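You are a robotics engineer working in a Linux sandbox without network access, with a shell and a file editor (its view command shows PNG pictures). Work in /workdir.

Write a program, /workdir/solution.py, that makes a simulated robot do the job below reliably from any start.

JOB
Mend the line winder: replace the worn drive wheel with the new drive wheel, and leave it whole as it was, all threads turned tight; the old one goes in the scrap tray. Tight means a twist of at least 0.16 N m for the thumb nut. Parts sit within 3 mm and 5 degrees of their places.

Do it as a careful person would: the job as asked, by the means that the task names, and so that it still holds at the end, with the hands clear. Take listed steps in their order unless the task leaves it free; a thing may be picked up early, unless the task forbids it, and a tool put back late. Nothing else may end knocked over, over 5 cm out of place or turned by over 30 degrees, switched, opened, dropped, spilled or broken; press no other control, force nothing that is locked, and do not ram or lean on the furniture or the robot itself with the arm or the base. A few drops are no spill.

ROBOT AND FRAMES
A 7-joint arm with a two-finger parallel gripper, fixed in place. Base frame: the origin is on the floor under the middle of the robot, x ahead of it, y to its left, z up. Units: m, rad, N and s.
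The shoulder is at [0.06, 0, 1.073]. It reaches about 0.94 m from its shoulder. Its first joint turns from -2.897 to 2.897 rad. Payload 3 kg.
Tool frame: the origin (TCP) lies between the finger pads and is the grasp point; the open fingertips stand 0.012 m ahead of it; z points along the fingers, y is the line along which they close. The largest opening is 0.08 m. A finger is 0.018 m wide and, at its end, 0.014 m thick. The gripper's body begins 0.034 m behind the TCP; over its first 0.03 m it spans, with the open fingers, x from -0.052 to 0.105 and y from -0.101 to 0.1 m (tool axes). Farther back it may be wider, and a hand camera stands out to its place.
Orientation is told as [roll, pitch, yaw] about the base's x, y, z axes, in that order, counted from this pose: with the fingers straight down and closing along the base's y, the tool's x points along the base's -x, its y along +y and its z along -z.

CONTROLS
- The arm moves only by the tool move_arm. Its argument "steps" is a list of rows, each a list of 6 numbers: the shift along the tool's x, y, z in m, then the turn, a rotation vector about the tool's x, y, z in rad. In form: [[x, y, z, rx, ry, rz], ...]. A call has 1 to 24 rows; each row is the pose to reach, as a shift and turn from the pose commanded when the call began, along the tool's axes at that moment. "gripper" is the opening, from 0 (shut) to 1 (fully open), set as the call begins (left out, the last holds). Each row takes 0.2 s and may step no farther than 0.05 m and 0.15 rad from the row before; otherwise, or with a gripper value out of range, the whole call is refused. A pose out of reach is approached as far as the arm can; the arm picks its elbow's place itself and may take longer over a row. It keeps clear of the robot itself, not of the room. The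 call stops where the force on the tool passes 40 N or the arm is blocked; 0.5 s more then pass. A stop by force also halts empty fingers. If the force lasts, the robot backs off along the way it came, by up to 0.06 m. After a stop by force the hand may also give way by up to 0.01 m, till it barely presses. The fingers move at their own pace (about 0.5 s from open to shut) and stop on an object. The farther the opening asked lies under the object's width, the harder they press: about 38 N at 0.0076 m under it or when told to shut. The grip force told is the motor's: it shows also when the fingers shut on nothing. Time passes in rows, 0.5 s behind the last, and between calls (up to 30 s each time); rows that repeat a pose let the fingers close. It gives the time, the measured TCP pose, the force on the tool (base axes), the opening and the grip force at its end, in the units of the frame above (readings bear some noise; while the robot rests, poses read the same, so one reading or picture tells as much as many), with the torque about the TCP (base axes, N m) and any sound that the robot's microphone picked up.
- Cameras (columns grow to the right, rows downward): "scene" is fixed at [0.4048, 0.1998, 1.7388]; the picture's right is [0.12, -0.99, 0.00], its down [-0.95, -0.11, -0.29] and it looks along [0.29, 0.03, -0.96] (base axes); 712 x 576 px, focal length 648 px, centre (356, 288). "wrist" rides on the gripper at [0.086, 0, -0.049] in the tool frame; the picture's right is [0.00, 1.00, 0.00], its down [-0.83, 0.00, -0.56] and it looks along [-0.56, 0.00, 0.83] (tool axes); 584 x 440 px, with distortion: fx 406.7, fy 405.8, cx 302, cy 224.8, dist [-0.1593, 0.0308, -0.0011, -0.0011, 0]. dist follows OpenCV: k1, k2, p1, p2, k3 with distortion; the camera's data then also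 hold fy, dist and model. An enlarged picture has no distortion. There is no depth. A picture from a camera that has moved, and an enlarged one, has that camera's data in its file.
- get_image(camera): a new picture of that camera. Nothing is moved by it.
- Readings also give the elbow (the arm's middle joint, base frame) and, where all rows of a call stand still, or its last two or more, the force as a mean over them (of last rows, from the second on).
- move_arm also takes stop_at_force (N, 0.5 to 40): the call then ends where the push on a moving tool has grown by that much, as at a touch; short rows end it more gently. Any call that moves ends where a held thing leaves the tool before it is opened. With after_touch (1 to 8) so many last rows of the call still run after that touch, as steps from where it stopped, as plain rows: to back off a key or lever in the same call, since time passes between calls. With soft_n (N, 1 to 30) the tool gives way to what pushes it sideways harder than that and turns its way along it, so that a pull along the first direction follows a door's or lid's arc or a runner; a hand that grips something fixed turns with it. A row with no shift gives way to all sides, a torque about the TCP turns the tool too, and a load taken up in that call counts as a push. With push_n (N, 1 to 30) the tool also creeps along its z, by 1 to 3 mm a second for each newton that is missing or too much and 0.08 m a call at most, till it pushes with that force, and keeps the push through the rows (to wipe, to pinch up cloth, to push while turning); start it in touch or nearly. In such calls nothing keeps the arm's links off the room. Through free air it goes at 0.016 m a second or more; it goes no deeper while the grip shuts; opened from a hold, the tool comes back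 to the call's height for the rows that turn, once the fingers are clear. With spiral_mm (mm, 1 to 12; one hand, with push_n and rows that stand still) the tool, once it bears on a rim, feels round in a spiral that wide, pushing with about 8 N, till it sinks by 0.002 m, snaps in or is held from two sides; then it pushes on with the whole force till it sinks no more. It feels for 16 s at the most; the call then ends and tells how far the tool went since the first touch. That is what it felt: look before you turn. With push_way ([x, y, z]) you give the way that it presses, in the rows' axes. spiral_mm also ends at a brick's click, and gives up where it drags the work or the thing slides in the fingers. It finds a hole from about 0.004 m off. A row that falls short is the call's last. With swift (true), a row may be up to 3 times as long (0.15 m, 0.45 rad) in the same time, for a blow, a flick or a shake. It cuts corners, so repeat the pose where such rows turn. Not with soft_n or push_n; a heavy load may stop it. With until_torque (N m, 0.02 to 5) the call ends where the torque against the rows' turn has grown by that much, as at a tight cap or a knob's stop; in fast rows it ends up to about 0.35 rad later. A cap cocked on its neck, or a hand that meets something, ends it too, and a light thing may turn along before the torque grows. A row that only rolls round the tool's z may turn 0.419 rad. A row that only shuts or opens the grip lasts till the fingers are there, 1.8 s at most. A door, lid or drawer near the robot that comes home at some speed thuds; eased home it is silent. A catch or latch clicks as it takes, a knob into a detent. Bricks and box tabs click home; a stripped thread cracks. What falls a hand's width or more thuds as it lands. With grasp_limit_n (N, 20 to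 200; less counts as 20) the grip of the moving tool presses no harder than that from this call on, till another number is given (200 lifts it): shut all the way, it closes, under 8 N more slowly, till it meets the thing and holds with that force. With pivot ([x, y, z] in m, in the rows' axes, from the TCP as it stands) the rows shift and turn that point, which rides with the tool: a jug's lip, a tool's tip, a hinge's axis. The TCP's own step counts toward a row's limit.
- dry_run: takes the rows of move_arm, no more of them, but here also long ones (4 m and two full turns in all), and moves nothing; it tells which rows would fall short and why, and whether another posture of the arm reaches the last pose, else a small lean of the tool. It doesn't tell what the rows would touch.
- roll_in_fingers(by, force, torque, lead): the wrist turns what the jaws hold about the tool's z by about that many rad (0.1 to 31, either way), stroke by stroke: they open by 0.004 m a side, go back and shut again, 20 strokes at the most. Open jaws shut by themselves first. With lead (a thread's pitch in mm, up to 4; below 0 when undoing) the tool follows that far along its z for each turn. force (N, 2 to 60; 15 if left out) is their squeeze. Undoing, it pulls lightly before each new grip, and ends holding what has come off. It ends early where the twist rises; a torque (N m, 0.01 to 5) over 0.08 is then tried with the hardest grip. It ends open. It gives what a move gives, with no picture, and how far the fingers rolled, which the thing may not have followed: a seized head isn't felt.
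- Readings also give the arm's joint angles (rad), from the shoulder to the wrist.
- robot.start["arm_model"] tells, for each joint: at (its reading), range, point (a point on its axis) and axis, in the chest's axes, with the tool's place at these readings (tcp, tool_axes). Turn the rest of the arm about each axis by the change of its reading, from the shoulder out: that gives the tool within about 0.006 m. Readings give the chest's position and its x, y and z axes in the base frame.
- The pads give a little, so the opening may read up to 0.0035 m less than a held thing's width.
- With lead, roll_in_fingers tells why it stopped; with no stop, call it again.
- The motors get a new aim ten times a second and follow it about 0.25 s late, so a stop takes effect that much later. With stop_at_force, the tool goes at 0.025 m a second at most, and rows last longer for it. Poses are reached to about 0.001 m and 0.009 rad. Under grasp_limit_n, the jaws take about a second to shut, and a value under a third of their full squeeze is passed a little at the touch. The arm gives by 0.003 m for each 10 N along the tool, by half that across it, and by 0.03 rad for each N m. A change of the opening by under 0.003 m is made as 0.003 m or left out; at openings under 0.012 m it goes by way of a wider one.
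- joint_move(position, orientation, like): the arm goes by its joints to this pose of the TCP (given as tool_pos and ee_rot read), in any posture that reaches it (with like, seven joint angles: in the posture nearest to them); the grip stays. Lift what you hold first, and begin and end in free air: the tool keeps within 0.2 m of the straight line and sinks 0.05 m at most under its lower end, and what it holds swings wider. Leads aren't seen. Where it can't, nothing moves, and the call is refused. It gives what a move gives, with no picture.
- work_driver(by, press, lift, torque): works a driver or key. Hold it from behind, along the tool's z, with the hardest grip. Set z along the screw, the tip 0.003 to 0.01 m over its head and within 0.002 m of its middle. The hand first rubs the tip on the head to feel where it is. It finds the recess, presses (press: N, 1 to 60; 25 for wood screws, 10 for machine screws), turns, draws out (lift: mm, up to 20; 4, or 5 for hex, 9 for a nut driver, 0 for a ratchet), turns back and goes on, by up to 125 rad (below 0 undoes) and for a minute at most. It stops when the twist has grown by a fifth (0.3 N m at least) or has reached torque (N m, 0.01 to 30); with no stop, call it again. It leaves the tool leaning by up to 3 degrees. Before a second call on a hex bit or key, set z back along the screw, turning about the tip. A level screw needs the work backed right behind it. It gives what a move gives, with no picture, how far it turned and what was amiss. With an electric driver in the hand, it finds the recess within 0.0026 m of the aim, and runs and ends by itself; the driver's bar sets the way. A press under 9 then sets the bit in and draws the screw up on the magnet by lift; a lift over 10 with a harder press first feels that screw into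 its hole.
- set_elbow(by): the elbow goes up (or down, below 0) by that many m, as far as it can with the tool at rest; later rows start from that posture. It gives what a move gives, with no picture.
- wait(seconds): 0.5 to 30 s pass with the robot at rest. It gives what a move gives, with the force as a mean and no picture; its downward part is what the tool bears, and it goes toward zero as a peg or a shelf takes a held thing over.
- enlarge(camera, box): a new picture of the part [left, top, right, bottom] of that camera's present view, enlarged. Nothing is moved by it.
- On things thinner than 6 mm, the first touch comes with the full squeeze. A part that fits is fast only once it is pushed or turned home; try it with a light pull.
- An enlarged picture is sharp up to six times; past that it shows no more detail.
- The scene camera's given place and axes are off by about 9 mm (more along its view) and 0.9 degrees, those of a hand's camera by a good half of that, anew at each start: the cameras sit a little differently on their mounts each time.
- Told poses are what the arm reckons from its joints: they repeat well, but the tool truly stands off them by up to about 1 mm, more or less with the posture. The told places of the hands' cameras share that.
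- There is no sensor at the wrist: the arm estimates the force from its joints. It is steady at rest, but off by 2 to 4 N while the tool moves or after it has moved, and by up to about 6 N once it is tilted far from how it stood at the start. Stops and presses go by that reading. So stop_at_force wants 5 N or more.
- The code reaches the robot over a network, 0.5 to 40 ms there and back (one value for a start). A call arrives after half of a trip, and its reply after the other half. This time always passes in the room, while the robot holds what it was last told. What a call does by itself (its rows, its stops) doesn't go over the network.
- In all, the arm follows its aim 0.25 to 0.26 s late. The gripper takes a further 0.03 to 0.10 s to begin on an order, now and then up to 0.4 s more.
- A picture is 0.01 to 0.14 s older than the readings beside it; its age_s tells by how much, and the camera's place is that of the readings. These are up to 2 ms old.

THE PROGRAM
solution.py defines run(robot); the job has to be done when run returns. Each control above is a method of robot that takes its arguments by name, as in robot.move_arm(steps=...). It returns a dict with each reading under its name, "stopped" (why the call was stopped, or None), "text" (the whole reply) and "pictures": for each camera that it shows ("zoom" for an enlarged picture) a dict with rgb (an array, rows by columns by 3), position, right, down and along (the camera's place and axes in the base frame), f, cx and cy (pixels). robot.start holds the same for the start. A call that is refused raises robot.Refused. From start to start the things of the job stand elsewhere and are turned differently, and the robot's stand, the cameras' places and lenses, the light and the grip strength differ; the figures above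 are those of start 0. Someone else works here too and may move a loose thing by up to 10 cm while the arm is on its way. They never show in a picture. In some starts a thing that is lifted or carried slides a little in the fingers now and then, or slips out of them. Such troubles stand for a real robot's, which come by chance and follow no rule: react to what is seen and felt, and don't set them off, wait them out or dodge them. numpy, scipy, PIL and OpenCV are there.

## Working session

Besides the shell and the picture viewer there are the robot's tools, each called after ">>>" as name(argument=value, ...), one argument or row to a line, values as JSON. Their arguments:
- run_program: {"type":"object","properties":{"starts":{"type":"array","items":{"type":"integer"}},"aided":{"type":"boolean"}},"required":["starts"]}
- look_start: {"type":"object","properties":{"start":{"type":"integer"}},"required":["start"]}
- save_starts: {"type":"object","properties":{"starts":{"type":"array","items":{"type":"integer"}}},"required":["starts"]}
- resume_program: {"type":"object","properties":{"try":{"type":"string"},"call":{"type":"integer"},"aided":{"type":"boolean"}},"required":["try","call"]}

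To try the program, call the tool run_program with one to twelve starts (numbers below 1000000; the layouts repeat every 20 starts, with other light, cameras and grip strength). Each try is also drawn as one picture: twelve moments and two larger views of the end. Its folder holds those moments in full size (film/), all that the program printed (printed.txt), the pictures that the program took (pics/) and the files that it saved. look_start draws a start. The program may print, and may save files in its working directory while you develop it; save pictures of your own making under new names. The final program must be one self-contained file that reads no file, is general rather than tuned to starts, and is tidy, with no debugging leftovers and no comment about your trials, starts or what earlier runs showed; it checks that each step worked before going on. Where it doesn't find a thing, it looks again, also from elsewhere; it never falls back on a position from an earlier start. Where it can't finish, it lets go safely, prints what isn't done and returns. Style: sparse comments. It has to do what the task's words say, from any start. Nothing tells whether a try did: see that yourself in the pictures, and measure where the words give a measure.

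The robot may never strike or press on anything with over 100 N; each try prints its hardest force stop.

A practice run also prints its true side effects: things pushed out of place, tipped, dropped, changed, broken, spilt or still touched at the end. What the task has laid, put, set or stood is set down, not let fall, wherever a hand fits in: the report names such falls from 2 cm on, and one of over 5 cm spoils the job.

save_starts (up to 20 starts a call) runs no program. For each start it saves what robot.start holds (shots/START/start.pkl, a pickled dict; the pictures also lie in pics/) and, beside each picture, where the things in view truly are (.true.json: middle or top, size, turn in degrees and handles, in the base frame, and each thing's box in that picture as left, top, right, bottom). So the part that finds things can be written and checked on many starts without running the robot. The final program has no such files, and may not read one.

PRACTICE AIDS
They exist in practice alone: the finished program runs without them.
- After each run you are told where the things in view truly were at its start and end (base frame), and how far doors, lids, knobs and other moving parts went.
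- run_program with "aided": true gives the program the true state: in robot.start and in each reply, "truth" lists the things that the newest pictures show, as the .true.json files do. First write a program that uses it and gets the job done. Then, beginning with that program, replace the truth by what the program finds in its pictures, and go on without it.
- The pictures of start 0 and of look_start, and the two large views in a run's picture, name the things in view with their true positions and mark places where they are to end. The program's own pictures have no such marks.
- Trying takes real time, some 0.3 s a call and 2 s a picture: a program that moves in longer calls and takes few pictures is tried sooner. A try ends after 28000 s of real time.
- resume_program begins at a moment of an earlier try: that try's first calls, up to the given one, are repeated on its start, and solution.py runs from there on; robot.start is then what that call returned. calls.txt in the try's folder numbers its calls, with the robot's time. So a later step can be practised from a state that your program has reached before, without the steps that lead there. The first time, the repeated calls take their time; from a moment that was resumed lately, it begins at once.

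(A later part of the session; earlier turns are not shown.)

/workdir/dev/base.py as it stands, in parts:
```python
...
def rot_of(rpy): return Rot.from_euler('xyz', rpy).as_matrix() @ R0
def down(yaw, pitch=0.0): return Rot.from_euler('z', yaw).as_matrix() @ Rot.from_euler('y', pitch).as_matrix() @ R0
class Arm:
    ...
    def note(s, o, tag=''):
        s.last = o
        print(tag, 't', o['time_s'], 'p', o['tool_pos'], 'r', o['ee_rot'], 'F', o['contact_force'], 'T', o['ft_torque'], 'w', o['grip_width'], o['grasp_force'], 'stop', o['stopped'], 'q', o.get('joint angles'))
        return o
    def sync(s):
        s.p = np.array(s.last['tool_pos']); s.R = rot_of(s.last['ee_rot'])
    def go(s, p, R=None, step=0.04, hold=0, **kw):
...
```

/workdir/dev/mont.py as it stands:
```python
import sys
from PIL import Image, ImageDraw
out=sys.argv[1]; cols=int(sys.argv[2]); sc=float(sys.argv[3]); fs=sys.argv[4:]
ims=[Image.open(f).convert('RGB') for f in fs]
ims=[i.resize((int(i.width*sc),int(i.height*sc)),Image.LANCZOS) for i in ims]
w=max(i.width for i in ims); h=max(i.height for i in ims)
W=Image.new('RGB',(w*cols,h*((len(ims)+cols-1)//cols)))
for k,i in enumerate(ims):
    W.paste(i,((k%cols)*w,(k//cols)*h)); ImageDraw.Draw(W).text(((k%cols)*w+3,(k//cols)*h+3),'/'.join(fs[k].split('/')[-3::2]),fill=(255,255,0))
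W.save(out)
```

>>> run_program(
  starts=[2],
  aided=true,
)

```text
start 2: the program ran to its end; ended at 206 s after 21 calls; force stops 0; side effects: lw nut is still touched; picture: runs/003_start2/film.png
truly, at the start (base frame, m): new drive wheel middle [0.876, 0.098, 0.753], turned 3.0 degrees; wound spool middle [0.81, 0.23, 0.821], turned -45.0 degrees; clamp disc middle [0.81, 0.23, 0.852], turned -45.0 degrees; thumb nut middle [0.81, 0.23, 0.865], turned -45.0 degrees; worn drive wheel middle [0.81, 0.23, 0.783], turned -45.0 degrees; scrap top [0.573, 0.424, 0.744], turned -45.0 degrees; scrap tray middle [0.573, 0.424, 0.752], turned -45.0 degrees
truly, at the end (base frame, m): new drive wheel middle [0.876, 0.098, 0.753], turned 3.0 degrees; wound spool middle [0.81, 0.23, 0.821], turned -45.0 degrees; clamp disc middle [0.81, 0.23, 0.852], turned -45.0 degrees; thumb nut middle [0.81, 0.229, 0.878], turned 126.0 degrees; worn drive wheel middle [0.81, 0.23, 0.783], turned -45.0 degrees; scrap top [0.573, 0.424, 0.744], turned -45.0 degrees; leaflet middle [0.921, 0.492, 0.873], turned -51.0 degrees; scrap tray middle [0.573, 0.424, 0.752], turned -45.0 degrees
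 1.117, 2.079]
go t 14.2 p [0.6199, 0.1004, 1.0006] r [0.002, -0.002, 0.005] F [1.0, -1.5, -0.5] T [0.15, 0.06, 0.06] w 0.0799 0.1 stop None q [0.422, 0.141, -0.251, 2.084, 0.045, 0.918, 0.141]
go t 16.3 p [0.8102, 0.23, 0.9243] r [0.002, 0.007, 0.787] F [0.3, -1.6, -1.2] T [0.03, -0.03, 0.11] w 0.0439 0.0 stop None q [0.342, 0.981, -0.086, 0.929, 0.073, 1.241, -0.515]
go t 17.6 p [0.8101, 0.2299, 0.8728] r [0.0, 0.003, 0.783] F [1.5, -0.5, -0.5] T [0.15, 0.1, -0.02] w 0.0439 0.0 stop None q [0.34, 1.033, -0.079, 0.965, 0.072, 1.148, -0.513]
roll t 89.7 p [0.8098, 0.2296, 0.8755] r [0.003, 0.013, -2.524] F [-0.3, 0.0, -0.9] T [-0.11, -0.03, 0.04] w 0.0449 0.1 stop None q [0.033, 1.068, 0.483, 0.991, -0.459, 1.162, -3.29]
time_s: 89.7
tool_pos: [0.8098, 0.2296, 0.8755]
ee_rot: [0.003, 0.013, -2.524]
contact_force: [-0.3, 0.0, -0.9]
mean force: [-0.25, -0.06, -0.92]
ft_torque: [-0.11, -0.03, 0.04]
grip_width: 0.0449
grasp_force: 0.1
joint angles: [0.033, 1.068, 0.483, 0.991, -0.459, 1.162, -3.29]
elbow: [0.371, 0.0489, 1.161]
chest position: [-0.0001, -0.0, 1.0728]
chest axes: [[1.0, 0.0, 0.0], [0.0, 1.0, 0.0], [0.0, 0.0, 1.0]]
fingers rolled: -15.551
strokes: 7
roll t 162.2 p [0.8094, 0.2296, 0.8788] r [-0.012, 0.012, -2.524] F [0.8, -1.3, -0.3] T [0.31, 0.08, -0.07] w 0.0446 0.0 stop None q [0.014, 1.077, 0.52, 0.981, -0.476, 1.18, -3.29]
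time_s: 162.2
tool_pos: [0.8094, 0.2296, 0.8788]
ee_rot: [-0.012, 0.012, -2.524]
contact_force: [0.8, -1.3, -0.3]
mean force: [0.87, -1.3, -0.39]
ft_torque: [0.31, 0.08, -0.07]
grip_width: 0.0446
grasp_force: 0.0
joint angles: [0.014, 1.077, 0.52, 0.981, -0.476, 1.18, -3.29]
elbow: [0.372, 0.045, 1.1599]
chest position: [-0.0001, -0.0, 1.0728]
chest axes: [[1.0, 0.0, 0.0], [0.0, 1.0, 0.0], [0.0, 0.0, 1.0]]
fingers rolled: -15.708
strokes: 6
roll t 205.9 p [0.8101, 0.2291, 0.8855] r [-0.006, 0.01, -2.517] F [0.6, 0.2, -1.8] T [-0.01, 0.07, -0.01] w 0.0288 18.6 stop it has come off its thread and is still held q [0.017, 1.068, 0.518, 0.976, -0.476, 1.192, -3.295]
time_s: 205.9
tool_pos: [0.8101, 0.2291, 0.8855]
ee_rot: [-0.006, 0.01, -2.517]
contact_force: [0.6, 0.2, -1.8]
ft_torque: [-0.01, 0.07, -0.01]
grip_width: 0.0288
grasp_force: 18.6
joint angles: [0.017, 1.068, 0.518, 0.976, -0.476, 1.192, -3.295]
elbow: [0.3712, 0.046, 1.162]
chest position: [-0.0001, -0.0, 1.0728]
chest axes: [[1.0, 0.0, 0.0], [0.0, 1.0, 0.0], [0.0, 0.0, 1.0]]
fingers rolled: -9.425
strokes: 4
stopped: it has come off its thread and is still held
```

```bash
cd /workdir; P=runs/003_start2/pics; ls $P | grep png | tr '\n' ' '; python3 dev/mont.py pics/a.png 3 0.9 $(ls $P/*zoom.png | head -3) $(ls $P/*zoom.png | sed -n '4p;7p') $(ls $P/*wrist.png | tail -1); head -12 runs/003_start2/printed.txt | cut -c1-220; for f in $(ls $P/*zoom.json | head -3); do cat $f; echo; done
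```

```text
000_scene.png 000_wrist.png 002_zoom.png 005_zoom.png 009_zoom.png 014_wrist.png 015_zoom.png 018_wrist.png 019_zoom.png 022_wrist.png 023_zoom.png 026_wrist.png 027_zoom.png go t 2.3 p [0.6197, 0.0999, 0.9998] r [-0.478, 0.0, -0.003] F [-0.6, -2.4, 0.0] T [0.19, 0.02, -0.06] w 0.0799 0.1 stop None q [0.407, 0.222, -0.106, 1.979, -0.476, 1.143, 0.548]
go t 5.3 p [0.62, 0.1001, 0.9997] r [-0.004, 0.483, 1.569] F [-0.2, -1.6, 0.0] T [0.08, 0.03, 0.0] w 0.0799 0.1 stop None q [0.291, 0.222, 0.017, 1.976, -0.511, 1.154, -1.0]
go t 8.2 p [0.6199, 0.1001, 1.0001] r [-0.478, -0.003, -0.003] F [-1.7, -1.4, -0.1] T [0.15, -0.2, -0.2] w 0.0799 0.1 stop None q [0.391, 0.22, -0.089, 1.979, -0.483, 1.141, 0.555]
go t 11.3 p [0.6204, 0.1003, 1.0004] r [0.005, -0.483, -1.573] F [-0.6, -0.7, 0.0] T [0.18, 0.02, -0.18] w 0.0799 0.0 stop None q [0.681, 0.236, -0.396, 1.983, -0.417, 1.117, 2.079]
go t 14.2 p [0.6199, 0.1004, 1.0006] r [0.002, -0.002, 0.005] F [1.0, -1.5, -0.5] T [0.15, 0.06, 0.06] w 0.0799 0.1 stop None q [0.422, 0.141, -0.251, 2.084, 0.045, 0.918, 0.141]
go t 16.3 p [0.8102, 0.23, 0.9243] r [0.002, 0.007, 0.787] F [0.3, -1.6, -1.2] T [0.03, -0.03, 0.11] w 0.0439 0.0 stop None q [0.342, 0.981, -0.086, 0.929, 0.073, 1.241, -0.515]
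go t 17.6 p [0.8101, 0.2299, 0.8728] r [0.0, 0.003, 0.783] F [1.5, -0.5, -0.5] T [0.15, 0.1, -0.02] w 0.0439 0.0 stop None q [0.34, 1.033, -0.079, 0.965, 0.072, 1.148, -0.513]
roll t 89.7 p [0.8098, 0.2296, 0.8755] r [0.003, 0.013, -2.524] F [-0.3, 0.0, -0.9] T [-0.11, -0.03, 0.04] w 0.0449 0.1 stop None q [0.033, 1.068, 0.483, 0.991, -0.459, 1.162, -3.29]
time_s: 89.7
tool_pos: [0.8098, 0.2296, 0.8755]
ee_rot: [0.003, 0.013, -2.524]
contact_force: [-0.3, 0.0, -0.9]
{"position": [0.6702, -0.4406, 1.3357], "right": [0.9992, 0.0397, 0.0], "down": [0.0206, -0.5199, -0.854], "along": [-0.0339, 0.8533, -0.5203], "f": 1922.2, "cx": 441.1, "cy": 426.8, "age_s": 0.104}
{"position": [0.6702, -0.4406, 1.3357], "right": [0.9992, 0.0397, 0.0], "down": [0.0206, -0.5199, -0.854], "along": [-0.0339, 0.8533, -0.5203], "f": 1626.5, "cx": 429.1, "cy": 405.4, "age_s": 0.092}
{"position": [0.6702, -0.4406, 1.3357], "right": [0.9992, 0.0397, 0.0], "down": [0.0206, -0.5199, -0.854], "along": [-0.0339, 0.8533, -0.5203], "f": 1626.5, "cx": 429.1, "cy": 405.4, "age_s": 0.089}
```

View /workdir/pics/a.png

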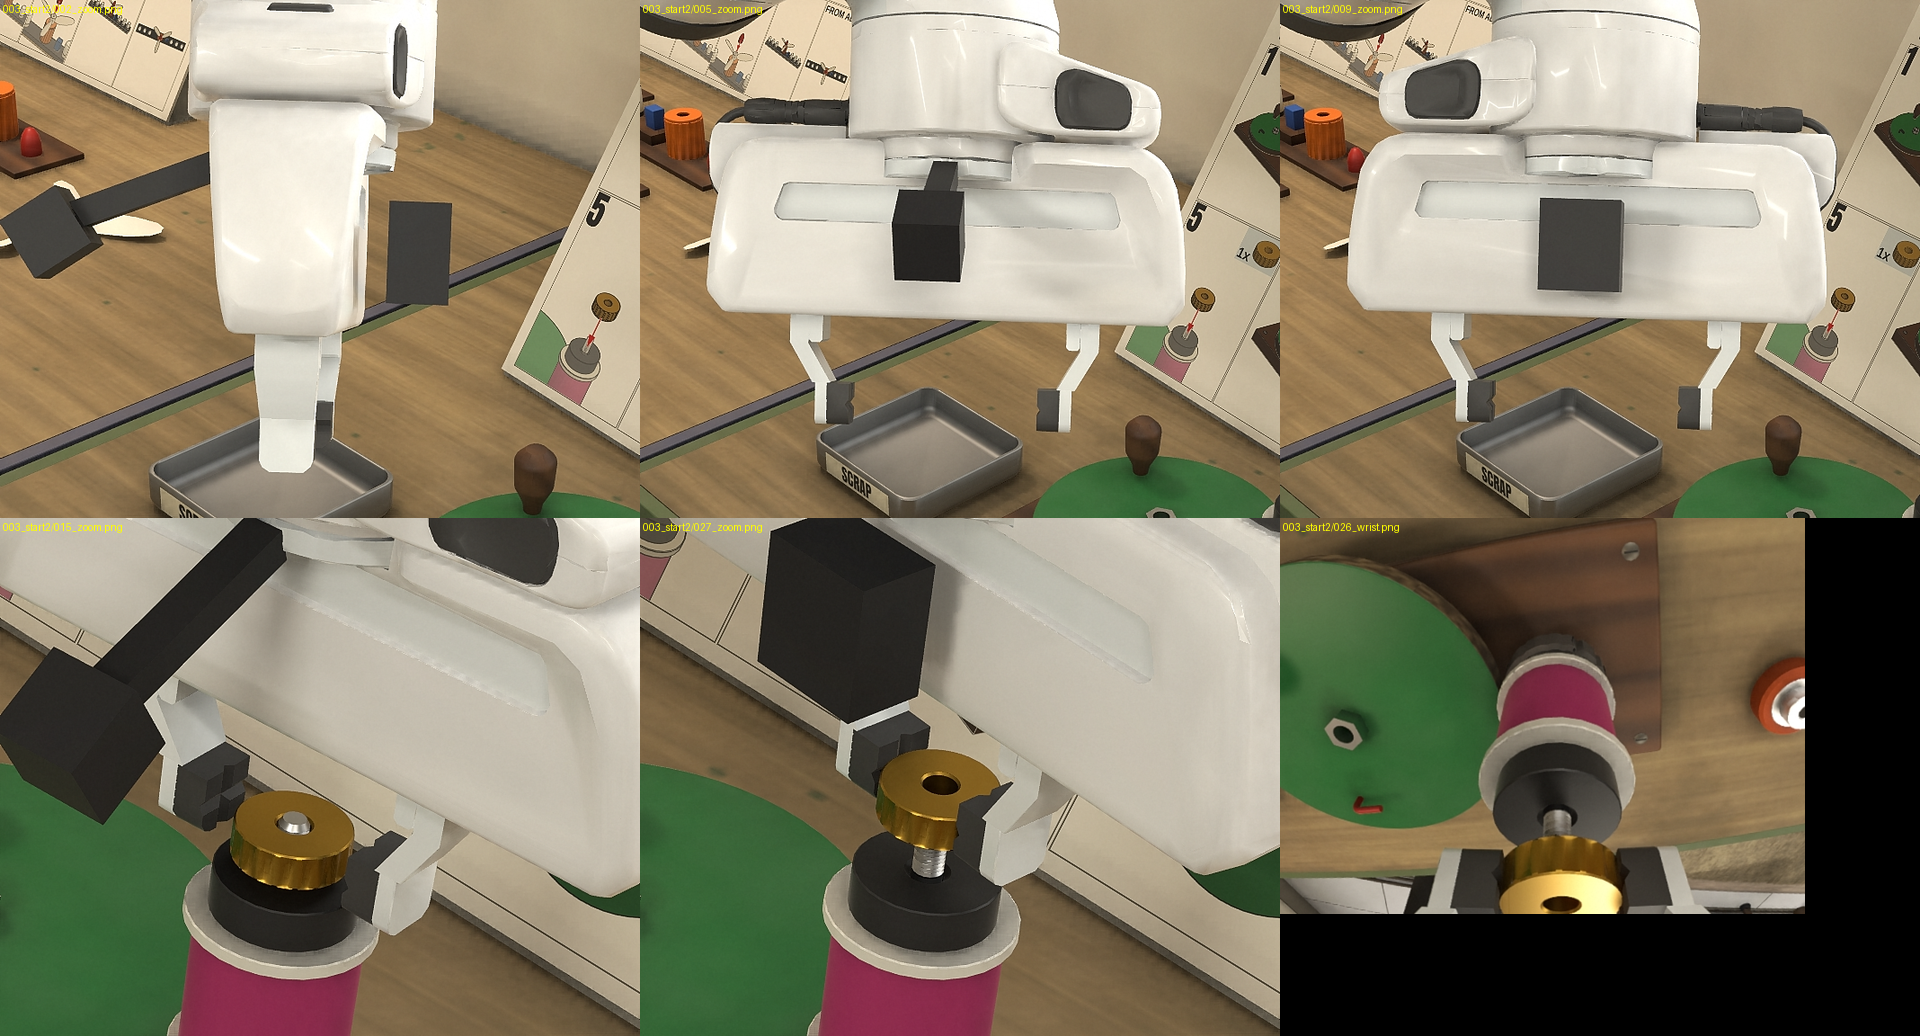

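```bash
cd /workdir; cat > dev/e3.py <<'EOF'
def lean(a, th): return down(a + np.pi, th)
def run(robot):
    a = Arm(robot)
    T = {t['name']: t for t in robot.start['truth']}
    S = np.array(T['thumb nut']['centre']); N = np.array(T['new drive wheel']['centre']); TR = np.array(T['scrap']['top'])
    S[2] = 0; N[2] = 0; TR[2] = 0
    Z = np.array([0, 0, 1.0]); U = np.array([-1, 1, 0]) / 2 ** .5; V = np.array([1, 1, 0]) / 2 ** .5
    shots = []
    def pic(tag):
        o = robot.get_image(camera='wrist')
        shots.append(dict(tag=tag, pic=o['pictures']['wrist'], p=a.last['tool_pos'], r=a.last['ee_rot'], w=a.last['grip_width'], truth=o['truth']))
        pickle.dump(shots, open('shots.pkl', 'wb'))
        print('PIC', tag, [(t['name'], t.get('centre'), t.get('tilt'), t.get('yaw')) for t in o['truth'] if t['name'] in ('thumb nut', 'clamp disc', 'wound spool', 'worn drive wheel', 'new drive wheel')])
    def grip(g):
        return a.note(robot.move_arm(steps=[[0] * 6] * 3, gripper=g), 'grip')
    yaw = np.radians(45)
    a.go(S + Z * 1.02, down(yaw))
    for y, th, h in [(0, 0, .13), (0, 0, .04), (-1.3, 0, .04), (-1.3, .4, .09), (0, -.4, .04), (1.4, 0, .04), (1.4, 0, .12), (2.6, 0, .04), (2.6, .6, .08)]:
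        a.go(S + Z * (0.872 + h), down(yaw + y, th), hold=1); pic('cal')
    a.go(S + Z * 0.93, down(yaw), gripper=0.55)
    a.go(S + Z * 0.873, down(yaw), hold=2); pic('nut open')
    for k in range(5):
        o = a.note(robot.roll_in_fingers(by=-31, force=15, lead=-1.25), 'roll'); pic('roll')
        if o['grip_width'] < 0.031: break
    a.sync()
    spots = dict(nut=S - V * 0.125 + U * 0.16, disc=S - V * 0.125 + U * 0.08, spool=S - V * 0.125 - U * 0.06)
    a.go(a.p + Z * 0.02, step=0.01, gripper=0); pic('nut off')
    a.go(a.p, down(yaw + 1.5)); a.go(S + Z * 0.91, down(yaw)); pic('nut held')
    def put(xy, z, w):
        a.go(xy + Z * a.p[2]); a.go(xy + Z * (z + 0.008))
        o = a.go(xy + Z * (z - 0.004), step=0.002, stop_at_force=6)
        pic('set'); grip(w); a.go(a.p + Z * 0.03); pic('left'); a.go(xy + Z * 0.93)
    put(spots['nut'], 0.754, 0.6)
    a.go(S + Z * 0.93, gripper=0.7); pic('over disc'); a.go(S + Z * 0.860, step=0.02, stop_at_force=8); grip(0); pic('disc on')
    a.go(S + Z * 0.91, step=0.01); pic('disc held'); put(spots['disc'], 0.754, 0.7)
    a.go(S + Z * 0.93, gripper=0.9); pic('over spool'); a.go(S + Z * 0.849, step=0.02, stop_at_force=8); grip(0); pic('spool on')
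    a.go(S + Z * 0.94, step=0.01); pic('spool held'); put(spots['spool'], 0.793, 0.9)
    a.go(S + Z * 0.95); pic('bare')
    ap = np.radians(35); th = np.radians(43); A = np.array([np.cos(ap), np.sin(ap), 0])
    a.go(S + Z * 0.95, down(ap + np.pi / 2)); a.go(S + Z * 0.95, down(ap + np.pi), gripper=0.5); a.go(S + Z * 0.93 - A * 0.002, lean(ap, th)); pic('over wheel')
    a.go(S + Z * 0.88 - A * 0.002); pic('over wheel')
    a.go(S + Z * 0.803 - A * 0.002, step=0.01, stop_at_force=6); pic('at wheel')
    grip(0); pic('wheel on')
    a.go(a.p + Z * 0.05, step=0.005); pic('wheel up'); a.go(a.p + Z * 0.07, step=0.01); pic('wheel held')
    a.go(TR + Z * a.p[2]); pic('over tray'); put(TR, 0.777, 0.5)
    a.go(S + Z * 0.93); pic('bare lean')
    ap2 = np.radians(10); A2 = np.array([np.cos(ap2), np.sin(ap2), 0])
    a.go(N + Z * 0.93 - A2 * 0.002, lean(ap2, th)); pic('over new'); a.go(N + Z * 0.82 - A2 * 0.002); pic('over new')
    a.go(N + Z * 0.773 - A2 * 0.002, step=0.01, stop_at_force=6); pic('at new'); grip(0); pic('new on')
    a.go(a.p + Z * 0.15); a.go(S + Z * 0.92 - A * 0.002, lean(ap, th)); pic('new held')
    a.go(S + Z * 0.795 - A * 0.002, step=0.004, stop_at_force=8); pic('new down')
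EOF
cat dev/base.py dev/e3.py > solution.py
```

```text
(no output)
```

>>> run_program(
  starts=[0],
  aided=true,
)

```text
start 0: the program ran to its end; ended at 298 s after 112 calls; force stops 0; side effects: lw wheel is still touched; picture: runs/004_start0/film.png
truly, at the start (base frame, m): new drive wheel middle [0.895, 0.111, 0.753], turned -135.0 degrees; wound spool middle [0.739, 0.301, 0.821], turned -45.0 degrees; clamp disc middle [0.739, 0.301, 0.852], turned -45.0 degrees; thumb nut middle [0.739, 0.301, 0.865], turned -45.0 degrees; worn drive wheel middle [0.739, 0.301, 0.783], turned -45.0 degrees; scrap top [0.502, 0.495, 0.744], turned -45.0 degrees
truly, at the end (base frame, m): new drive wheel middle [0.739, 0.302, 0.886], turned -110.0 degrees; clamp disc middle [0.595, 0.27, 0.746], turned -45.0 degrees; thumb nut middle [0.537, 0.326, 0.747], turned 135.0 degrees; worn drive wheel middle [0.504, 0.497, 0.757], turned -50.0 degrees; scrap top [0.502, 0.495, 0.744], turned -45.0 degrees; leaflet middle [0.877, 0.602, 0.873], turned -35.0 degrees; scrap tray middle [0.502, 0.495, 0.752], turned -45.0 degrees; card of kite line middle [0.99, -0.035, 0.748], turned 41.0 degrees
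truly, parts that move: brown mailer left inner wall turns from 90 (shut) to 0 (open) degrees: -0 at the start, -0 to -0 on the way, -0 at the end; brown mailer left wall top turns from 90 (shut) to 0 (open) degrees: -0 at the start, -0 to -0 on the way, -0 at the end; brown mailer left outer wall turns from 90 (shut) to 0 (open) degrees: -0 at the start, -0 to -0 on the way, -0 at the end; brown mailer left back ear turns from 90 (shut) to 0 (open) degrees: 0 at the start, 0 to 0 on the way, 0 at the end; brown mailer left front ear turns from 90 (shut) to 0 (open) degrees: -0 at the start, -0 to -0 on the way, -0 at the end; brown mailer left lid wing turns from 90 (shut) to 0 (open) degrees: 0 at the start, 0 to 0 on the way, 0 at the end
.33, 0.03, -0.13] w 0.0398 0.1 stop None q [-0.106, 1.127, 0.234, 1.255, -0.841, 0.054, -2.571]
PIC over new [('new drive wheel', [0.895, 0.111, 0.753], 0, -135.0), ('wound spool', [0.692, 0.171, 0.765], 0, -45.0), ('clamp disc', [0.595, 0.27, 0.746], 0, -45.0), ('thumb nut', [0.537, 0.326, 0.747], 0, 135.0), ('worn drive wheel', [0.504, 0.497, 0.757], 0, -50.0)]
go t 291.1 p [0.8912, 0.1088, 0.7741] r [0.003, 0.747, -2.97] F [-0.6, 0.1, 0.8] T [-0.42, 0.12, 0.18] w 0.0398 0.0 stop None q [-0.079, 1.243, 0.197, 1.157, -0.845, 0.023, -2.557]
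PIC at new [('new drive wheel', [0.895, 0.111, 0.753], 0, -135.0), ('wound spool', [0.692, 0.171, 0.765], 0, -45.0), ('clamp disc', [0.595, 0.27, 0.746], 0, -45.0), ('thumb nut', [0.537, 0.326, 0.747], 0, 135.0), ('worn drive wheel', [0.504, 0.497, 0.757], 0, -50.0)]
grip t 292.6 p [0.8911, 0.109, 0.7743] r [0.003, 0.747, -2.97] F [-0.6, 0.6, 0.7] T [-0.47, 0.09, 0.19] w 0.0224 38.1 stop None q [-0.077, 1.243, 0.197, 1.159, -0.846, 0.023, -2.557]
PIC new on [('new drive wheel', [0.895, 0.11, 0.753], 1, -135.0), ('wound spool', [0.692, 0.171, 0.765], 0, -45.0), ('clamp disc', [0.595, 0.27, 0.746], 0, -45.0), ('thumb nut', [0.537, 0.326, 0.747], 0, 135.0), ('worn drive wheel', [0.504, 0.497, 0.757], 0, -50.0)]
go t 293.9 p [0.8915, 0.1091, 0.9233] r [0.002, 0.744, -2.972] F [-0.6, 0.6, -0.9] T [-0.36, 0.06, 0.04] w 0.0224 37.5 stop None q [-0.185, 0.925, 0.354, 1.382, -0.77, 0.171, -2.669]
go t 295.9 p [0.7361, 0.2993, 0.9203] r [0.011, 0.749, -2.525] F [-0.2, -0.1, -1.7] T [-0.38, -0.2, 0.1] w 0.0224 37.8 stop None q [-0.056, 0.702, 0.389, 1.817, -0.965, -0.059, -2.613]
PIC new held [('new drive wheel', [0.74, 0.303, 0.899], 1, -110.0), ('wound spool', [0.692, 0.171, 0.765], 0, -45.0), ('clamp disc', [0.595, 0.27, 0.746], 0, -45.0), ('thumb nut', [0.537, 0.326, 0.747], 0, 135.0), ('worn drive wheel', [0.504, 0.497, 0.757], 0, -50.0)]
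go t 297.5 p [0.7361, 0.2987, 0.9066] r [0.009, 0.749, -2.527] F [-1.1, 0.8, 0.1] T [-0.41, -0.2, 0.06] w 0.0224 38.1 stop stopped in row 5: the force on the tool changed by as much as was asked; the commanded pose now lies on the row's line, as far along as the tool got q [-0.014, 0.721, 0.337, 1.806, -0.979, -0.089, -2.585]
PIC new down [('new drive wheel', [0.739, 0.302, 0.886], 1, -110.0), ('wound spool', [0.692, 0.171, 0.765], 0, -45.0), ('clamp disc', [0.595, 0.27, 0.746], 0, -45.0), ('thumb nut', [0.537, 0.326, 0.747], 0, 135.0), ('worn drive wheel', [0.504, 0.497, 0.757], 0, -50.0)]
```

```bash
cd /workdir; ls runs/004_start0; python3 - <<'EOF'
import re
for l in open('runs/004_start0/printed.txt'):
    if l.startswith('PIC'):
        tag=l[:l.index('[')]
        d=eval(l[l.index('['):])
        key={'roll':'thumb','nut':'thumb','disc':'clamp','spool':'wound','wheel':'worn','new':'new','tray':'worn'}
        w=[v for k,v in key.items() if k in tag]
        if w: print('   ',tag,[x[1:] for x in d if x[0].startswith(w[0])])
    else:
        l=re.sub(r' T \[.*?\]','',l); l=re.sub(r' q \[.*','',l); l=l.replace('stop None','')
        if l.startswith(('grip','roll')) or 'stop' in l: print(l.strip()[:170])
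EOF
```

```text
calls.txt
film
film.png
pics
printed.txt
shots.pkl
solution.py
    PIC nut open  [([0.739, 0.301, 0.865], 0, -45.0)]
roll t 100.2 p [0.739, 0.3, 0.8756] r [0.005, 0.002, -2.167] F [-0.5, 1.0, 0.5] w 0.0449 0.1
    PIC roll  [([0.739, 0.301, 0.869], 0, 146.0)]
roll t 172.4 p [0.7393, 0.3002, 0.8789] r [-0.005, 0.005, -2.166] F [-0.4, 0.9, 1.1] w 0.0447 0.1
    PIC roll  [([0.739, 0.301, 0.872], 0, -34.0)]
roll t 202.8 p [0.7388, 0.2998, 0.8855] r [-0.008, 0.004, -2.162] F [0.2, 0.9, -1.2] w 0.0287 18.8 stop it has come off its thread and is still held
    PIC roll  [([0.739, 0.301, 0.878], 0, -34.0)]
    PIC nut off  [([0.739, 0.301, 0.898], 0, -34.0)]
    PIC nut held  [([0.738, 0.301, 0.902], 0, 135.0)]
go t 214.8 p [0.5374, 0.3255, 0.7588] r [-0.002, 0.004, 0.793] F [-0.5, 0.4, 2.3] w 0.0286 37.4 stop stopped in row 5: the force on the tool changed by as much as was ask
grip t 216.2 p [0.5374, 0.3255, 0.7588] r [-0.002, 0.004, 0.793] F [-0.2, 0.7, 1.2] w 0.0485 0.0
    PIC over disc  [([0.739, 0.301, 0.852], 0, -45.0)]
grip t 224.7 p [0.7389, 0.2997, 0.8601] r [-0.002, 0.002, 0.791] F [0.7, 0.6, -0.2] w 0.036 37.5
    PIC disc on  [([0.739, 0.301, 0.852], 0, -45.0)]
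    PIC disc held  [([0.739, 0.3, 0.902], 0, -45.0)]
go t 231.3 p [0.5945, 0.2684, 0.7541] r [-0.002, 0.002, 0.791] F [-0.7, 0.6, 2.3] w 0.036 38.0 stop stopped in row 7: the force on the tool changed by as much as was aske
grip t 232.7 p [0.5934, 0.2683, 0.754] r [-0.002, 0.002, 0.791] F [-0.4, 0.5, 1.7] w 0.0561 0.1
    PIC over spool  [([0.739, 0.301, 0.821], 0, -45.0)]
grip t 241.5 p [0.7385, 0.3006, 0.8486] r [-0.001, 0.002, 0.79] F [0.0, 1.5, 2.2] w 0.0474 37.9
    PIC spool on  [([0.738, 0.301, 0.821], 0, -45.0)]
    PIC spool held  [([0.738, 0.3, 0.912], 0, -45.0)]
go t 248.7 p [0.6921, 0.1702, 0.7927] r [-0.001, 0.002, 0.79] F [-0.1, 1.0, 2.5] w 0.0473 37.9 stop stopped in row 6: the force on the tool changed by as much as was aske
grip t 250.1 p [0.6921, 0.1702, 0.7927] r [-0.001, 0.002, 0.79] F [0.2, 0.9, 1.6] w 0.0722 0.1
    PIC over wheel  [([0.739, 0.3, 0.783], 0, -45.0)]
    PIC over wheel  [([0.739, 0.3, 0.783], 0, -45.0)]
    PIC at wheel  [([0.739, 0.3, 0.783], 0, -45.0)]
grip t 266.9 p [0.7374, 0.2992, 0.8028] r [-0.002, 0.752, -2.533] F [1.2, 0.2, 0.9] w 0.023 38.6
    PIC wheel on  [([0.739, 0.301, 0.783], 0, -45.0)]
    PIC wheel up  [([0.739, 0.301, 0.833], 0, -45.0)]
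    PIC wheel held  [([0.738, 0.301, 0.903], 0, -45.0)]
    PIC over tray  [([0.504, 0.496, 0.904], 0, -45.0)]
go t 277.6 p [0.5029, 0.4953, 0.7774] r [-0.004, 0.754, -2.532] F [-0.9, 0.1, 1.1] w 0.0228 37.7 stop stopped in row 6: the force on the tool changed by as much as was as
grip t 279.0 p [0.5029, 0.4953, 0.7775] r [-0.004, 0.754, -2.532] F [-0.5, 0.4, 0.3] w 0.0398 0.0
    PIC over new  [([0.895, 0.111, 0.753], 0, -135.0)]
    PIC over new  [([0.895, 0.111, 0.753], 0, -135.0)]
    PIC at new  [([0.895, 0.111, 0.753], 0, -135.0)]
grip t 292.6 p [0.8911, 0.109, 0.7743] r [0.003, 0.747, -2.97] F [-0.6, 0.6, 0.7] w 0.0224 38.1
    PIC new on  [([0.895, 0.11, 0.753], 1, -135.0)]
    PIC new held  [([0.74, 0.303, 0.899], 1, -110.0)]
go t 297.5 p [0.7361, 0.2987, 0.9066] r [0.009, 0.749, -2.527] F [-1.1, 0.8, 0.1] w 0.0224 38.1 stop stopped in row 5: the force on the tool changed by as much as was ask
    PIC new down  [([0.739, 0.302, 0.886], 1, -110.0)]
```

```bash
cd /workdir; cat > dev/sh.py <<'EOF'
import sys,pickle
from PIL import Image, ImageDraw
S=pickle.load(open(sys.argv[1]+'/shots.pkl','rb'))
if len(sys.argv)==2:
    print([(i,s['tag']) for i,s in enumerate(S)]); sys.exit()
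cols=int(sys.argv[2]); sc=float(sys.argv[3]); idx=[int(x) for x in sys.argv[4:]]
ims=[Image.fromarray(S[i]['pic']['rgb']) for i in idx]
ims=[i.resize((int(i.width*sc),int(i.height*sc)),Image.LANCZOS) for i in ims]
w=max(i.width for i in ims); h=max(i.height for i in ims)
W=Image.new('RGB',(w*cols,h*((len(ims)+cols-1)//cols)))
for k,i in enumerate(ims):
    W.paste(i,((k%cols)*w,(k//cols)*h)); ImageDraw.Draw(W).text(((k%cols)*w+3,(k//cols)*h+3),f"{idx[k]} {S[idx[k]]['tag']}",fill=(255,255,0))
W.save('pics/a.png')
EOF
python3 dev/sh.py runs/004_start0; python3 dev/sh.py runs/004_start0 3 0.9 0 1 2 3 4 5 6 7 8
```

```text
[(0, 'cal'), (1, 'cal'), (2, 'cal'), (3, 'cal'), (4, 'cal'), (5, 'cal'), (6, 'cal'), (7, 'cal'), (8, 'cal'), (9, 'nut open'), (10, 'roll'), (11, 'roll'), (12, 'roll'), (13, 'nut off'), (14, 'nut held'), (15, 'set'), (16, 'left'), (17, 'over disc'), (18, 'disc on'), (19, 'disc held'), (20, 'set'), (21, 'left'), (22, 'over spool'), (23, 'spool on'), (24, 'spool held'), (25, 'set'), (26, 'left'), (27, 'bare'), (28, 'over wheel'), (29, 'over wheel'), (30, 'at wheel'), (31, 'wheel on'), (32, 'wheel up'), (33, 'wheel held'), (34, 'over tray'), (35, 'set'), (36, 'left'), (37, 'bare lean'), (38, 'over new'), (39, 'over new'), (40, 'at new'), (41, 'new on'), (42, 'new held'), (43, 'new down')]
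```

View /workdir/pics/a.png

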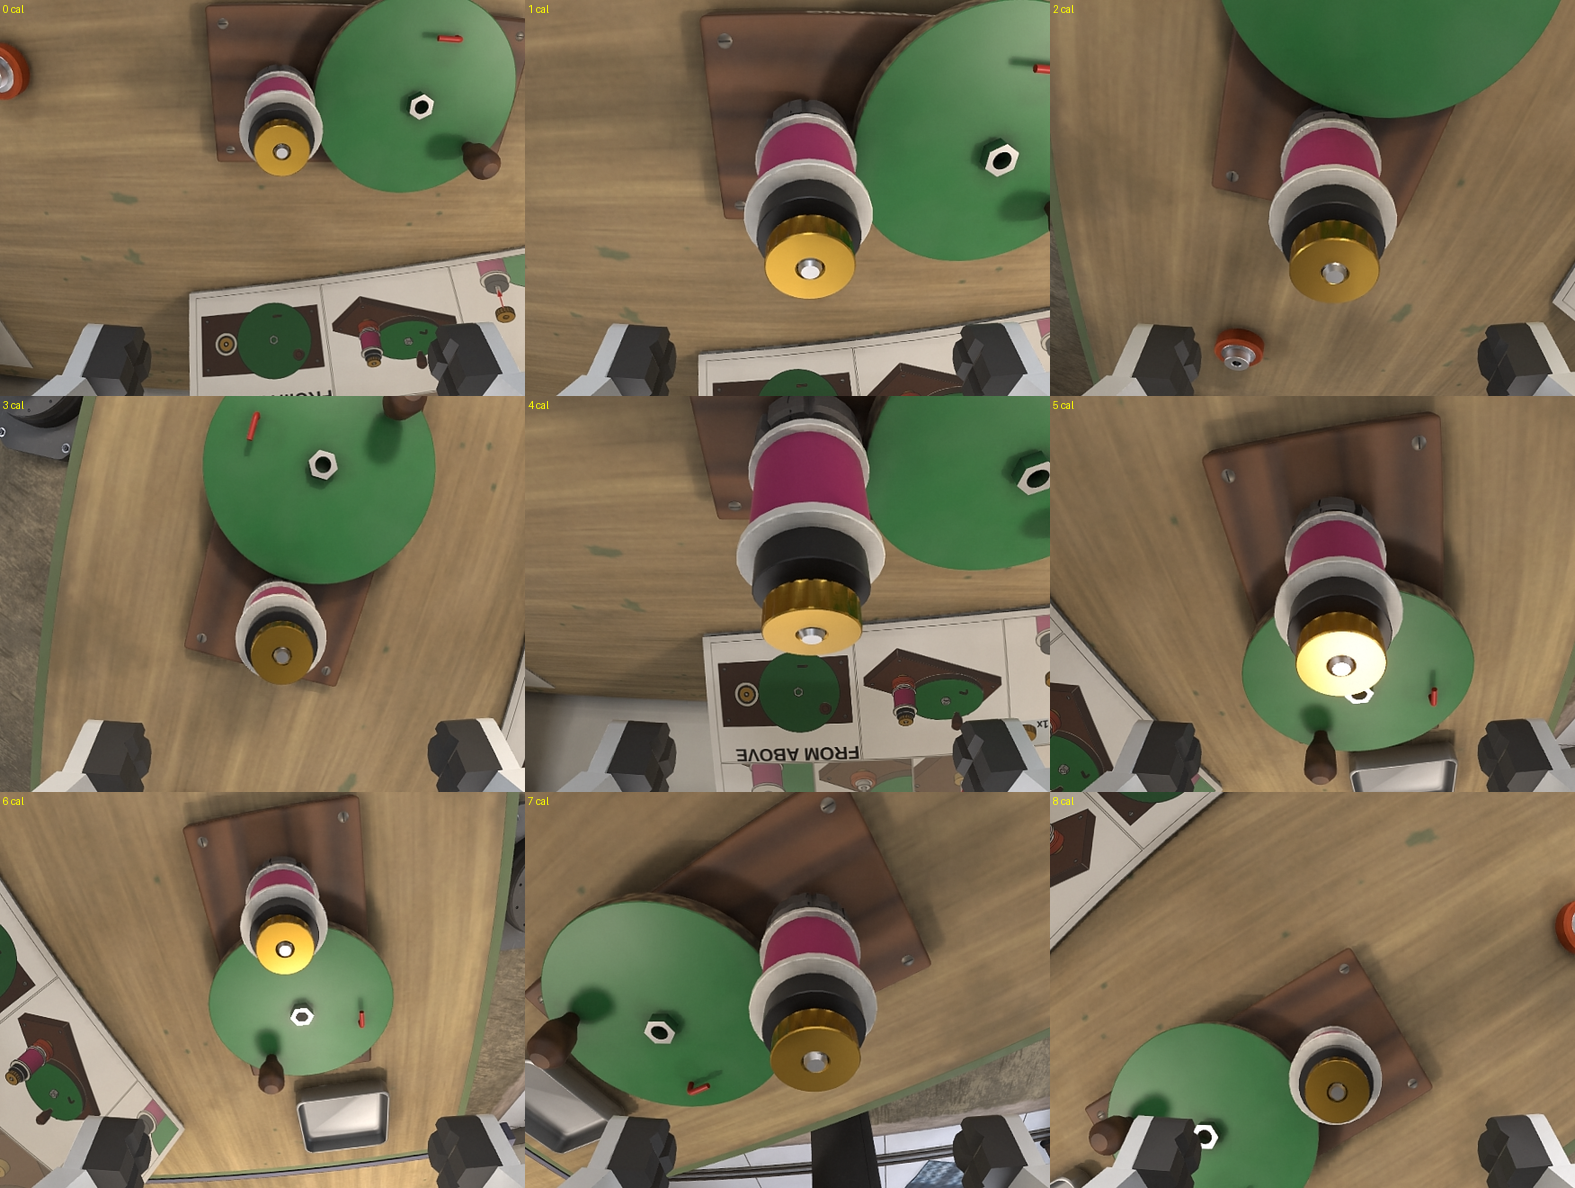

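```bash
cd /workdir; python3 dev/sh.py runs/004_start0 4 0.8 13 14 15 16 17 19 21 22 24 26 27 28 29 31 33 34 36 37 39 42
```

```text
(no output)
```

View /workdir/pics/a.png

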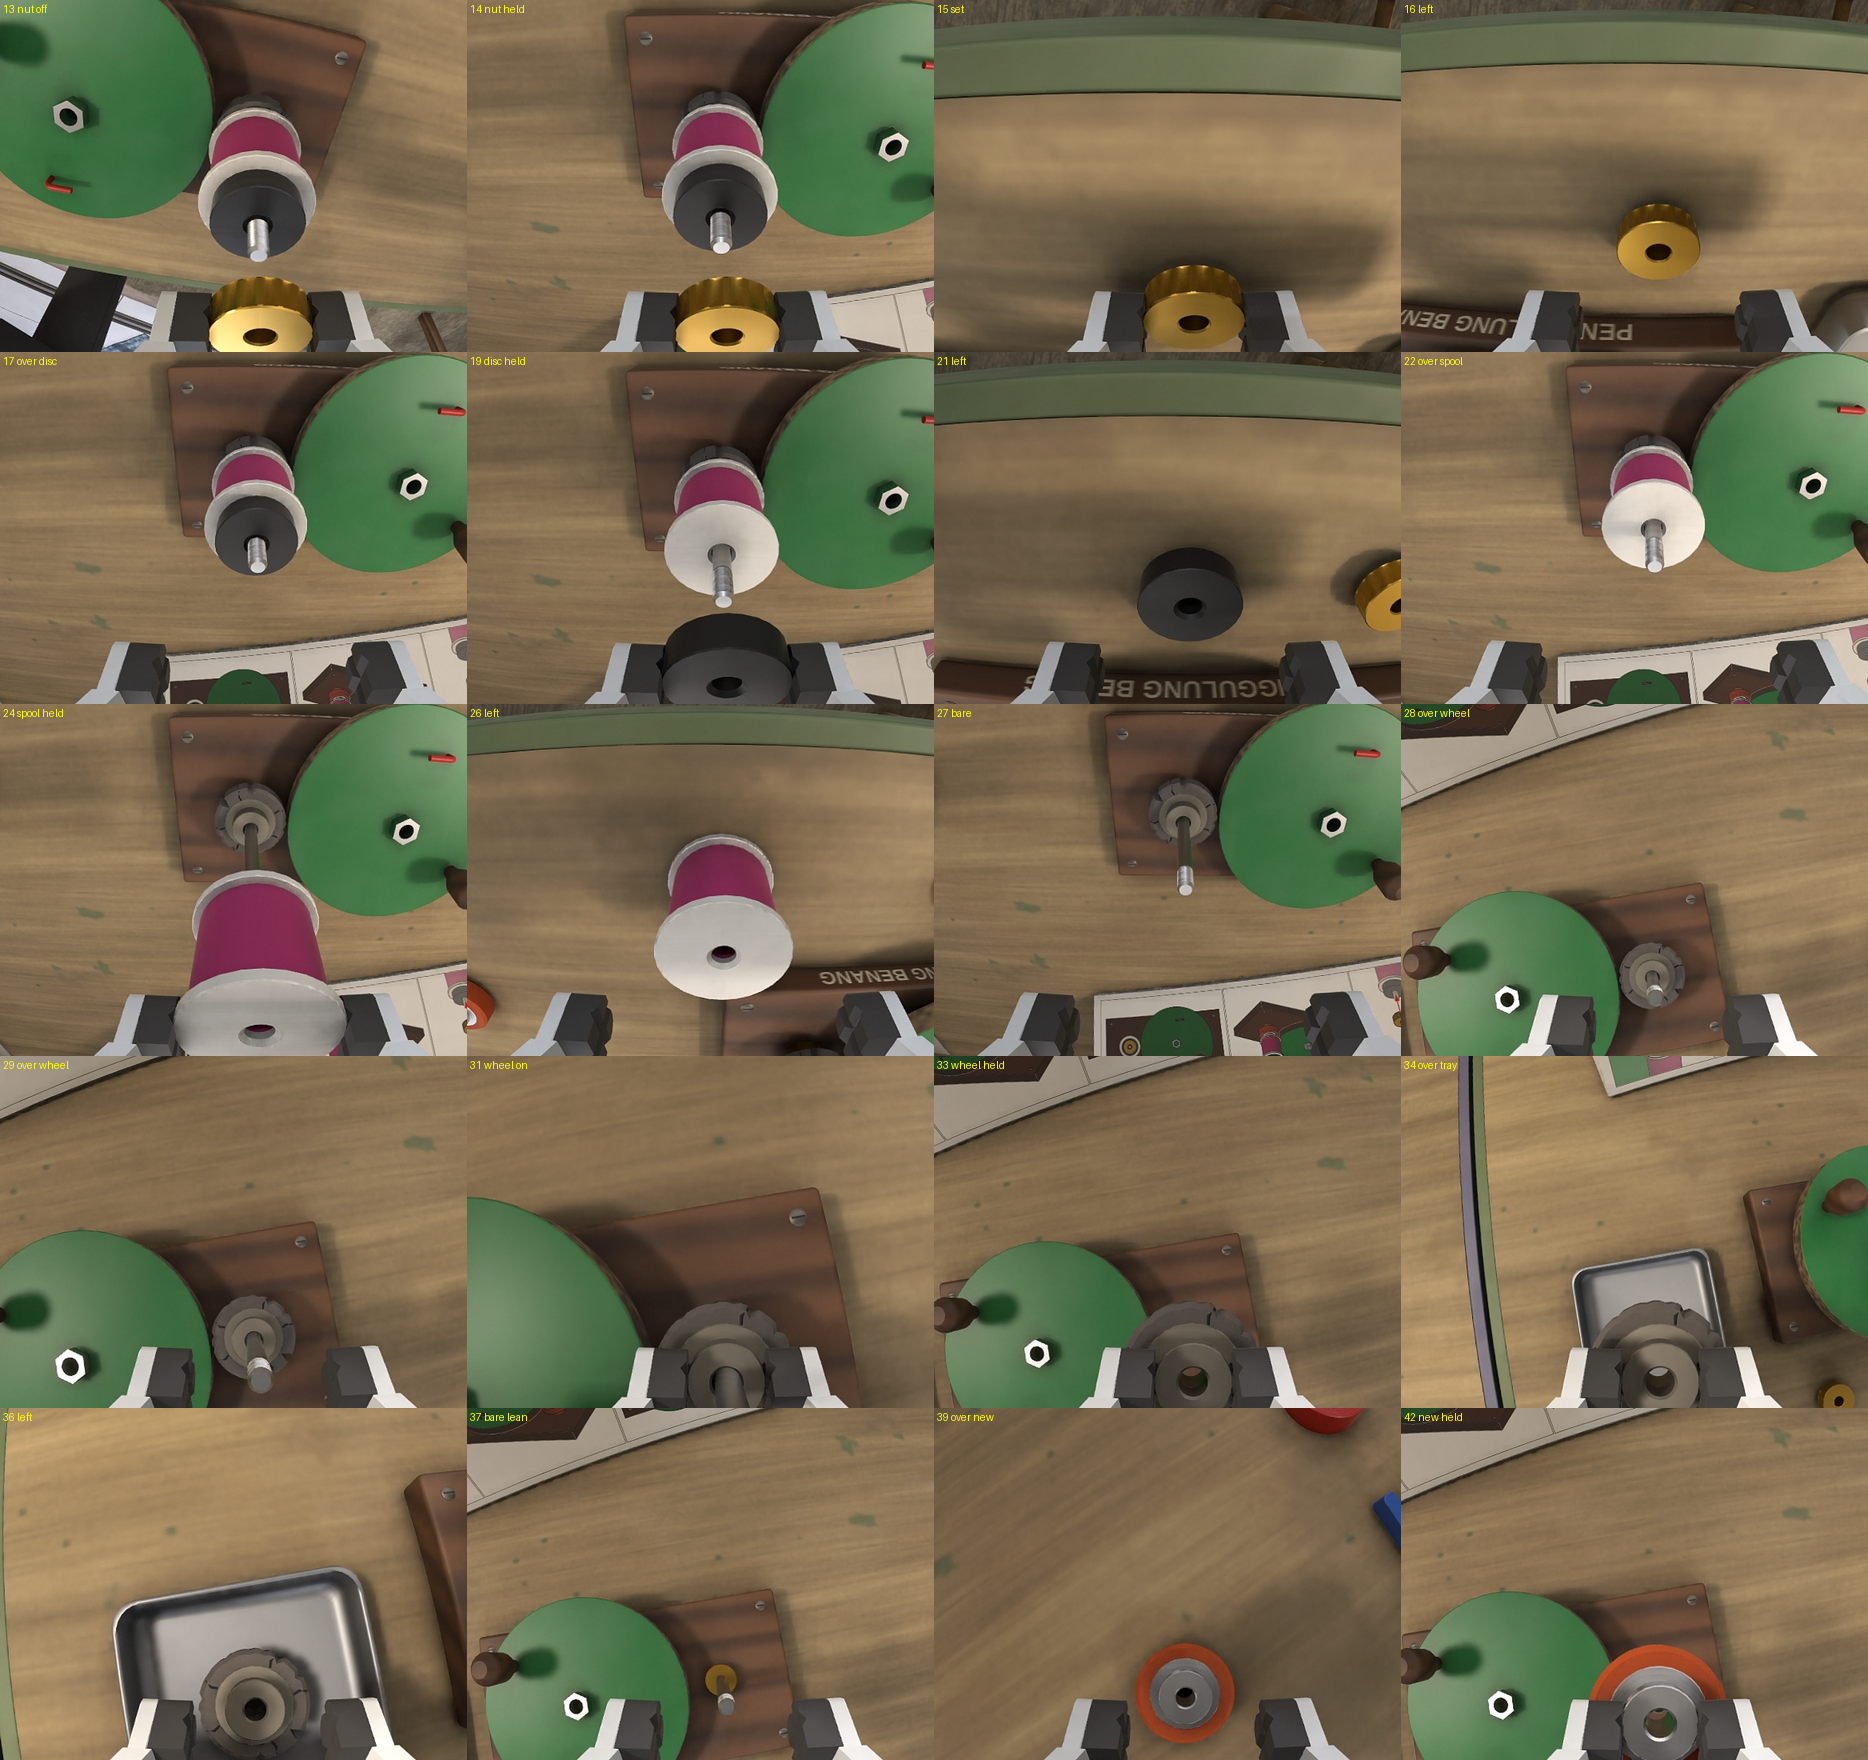

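```bash
cd /workdir; cat > dev/e4.py <<'EOF'
def lean(a, th): return down(a + np.pi, th)
def run(robot):
    a = Arm(robot)
    def note(o, tag=''):
        a.last = o
        if o['stopped'] and 'as was asked' not in o['stopped'] or 'sound' in o['text']: print('EVENT', o['text'].replace('\n', ' | '))
        return o
    a.note = note
    T = {t['name']: t for t in robot.start['truth']}
    S = np.array(T['thumb nut']['centre']); N = np.array(T['new drive wheel']['centre'])
    S[2] = 0; N[2] = 0
    Z = np.array([0, 0, 1.0])
    shots = []
    def pic(tag):
        o = robot.get_image(camera='wrist')
        shots.append(dict(tag=tag, pic=o['pictures']['wrist'], p=a.last['tool_pos'], r=a.last['ee_rot'], w=a.last['grip_width'], truth=o['truth']))
        pickle.dump(shots, open('shots.pkl', 'wb'))
        t = {t['name']: t for t in o['truth']}.get('new drive wheel')
        print(tag, a.last['time_s'], a.last['grip_width'], t and (t['centre'], t['tilt'], np.round(rot_of(a.last['ee_rot']).T @ (np.array(t['centre']) - a.last['tool_pos']), 4)))
        return t
    def go(p, R=None, **k):
        a.sync(); return a.go(p, R, **k)
    th = np.radians(43); ap = np.arctan2(N[1], N[0] - 0.06); A = np.array([np.cos(ap), np.sin(ap), 0])
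    N0 = N.copy()
    go(N + Z * 1.02 - A * 0.15, down(ap + 1.5)); go(N + Z * 1.0 - A * 0.15, down(ap + np.pi), gripper=0.6); R = lean(ap, th)
    for k in range(3):
        go(N + Z * 0.93, R); go(N + Z * 0.83, R); t = pic('over')
        if not t or t['tilt'] > 5: return
        N = np.array(t['centre']) * [1, 1, 0]
        go(N + Z * 0.79 - A * 0.002, R); go(N + Z * 0.773 - A * 0.002, R, stop_at_force=6)
        note(robot.move_arm(steps=[[0] * 6] * 3, gripper=0))
        ok = True
        for P in (N + Z * 0.93, S + Z * 0.93, None, N0 + Z * 0.93, N0 + Z * 0.79):
            if P is None: pic('held'); continue
            o = go(P, R)
            if o['stopped']: ok = False; break
        if ok:
            go(N0 + Z * 0.765, R, stop_at_force=6); pic('set'); N = N0
        else:
            robot.wait(seconds=2); t = robot.get_image(camera='scene')['truth']; t = {x['name']: x for x in t}.get('new drive wheel') or pic('lost'); print('lost', t)
            if not t: return
            N = np.array(t['centre']) * [1, 1, 0]
        note(robot.move_arm(steps=[[0] * 6] * 3, gripper=0.6))
        go(a.p + Z * 0.05, R)
EOF
cat dev/base.py dev/e4.py > solution.py
```

```text
(no output)
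```

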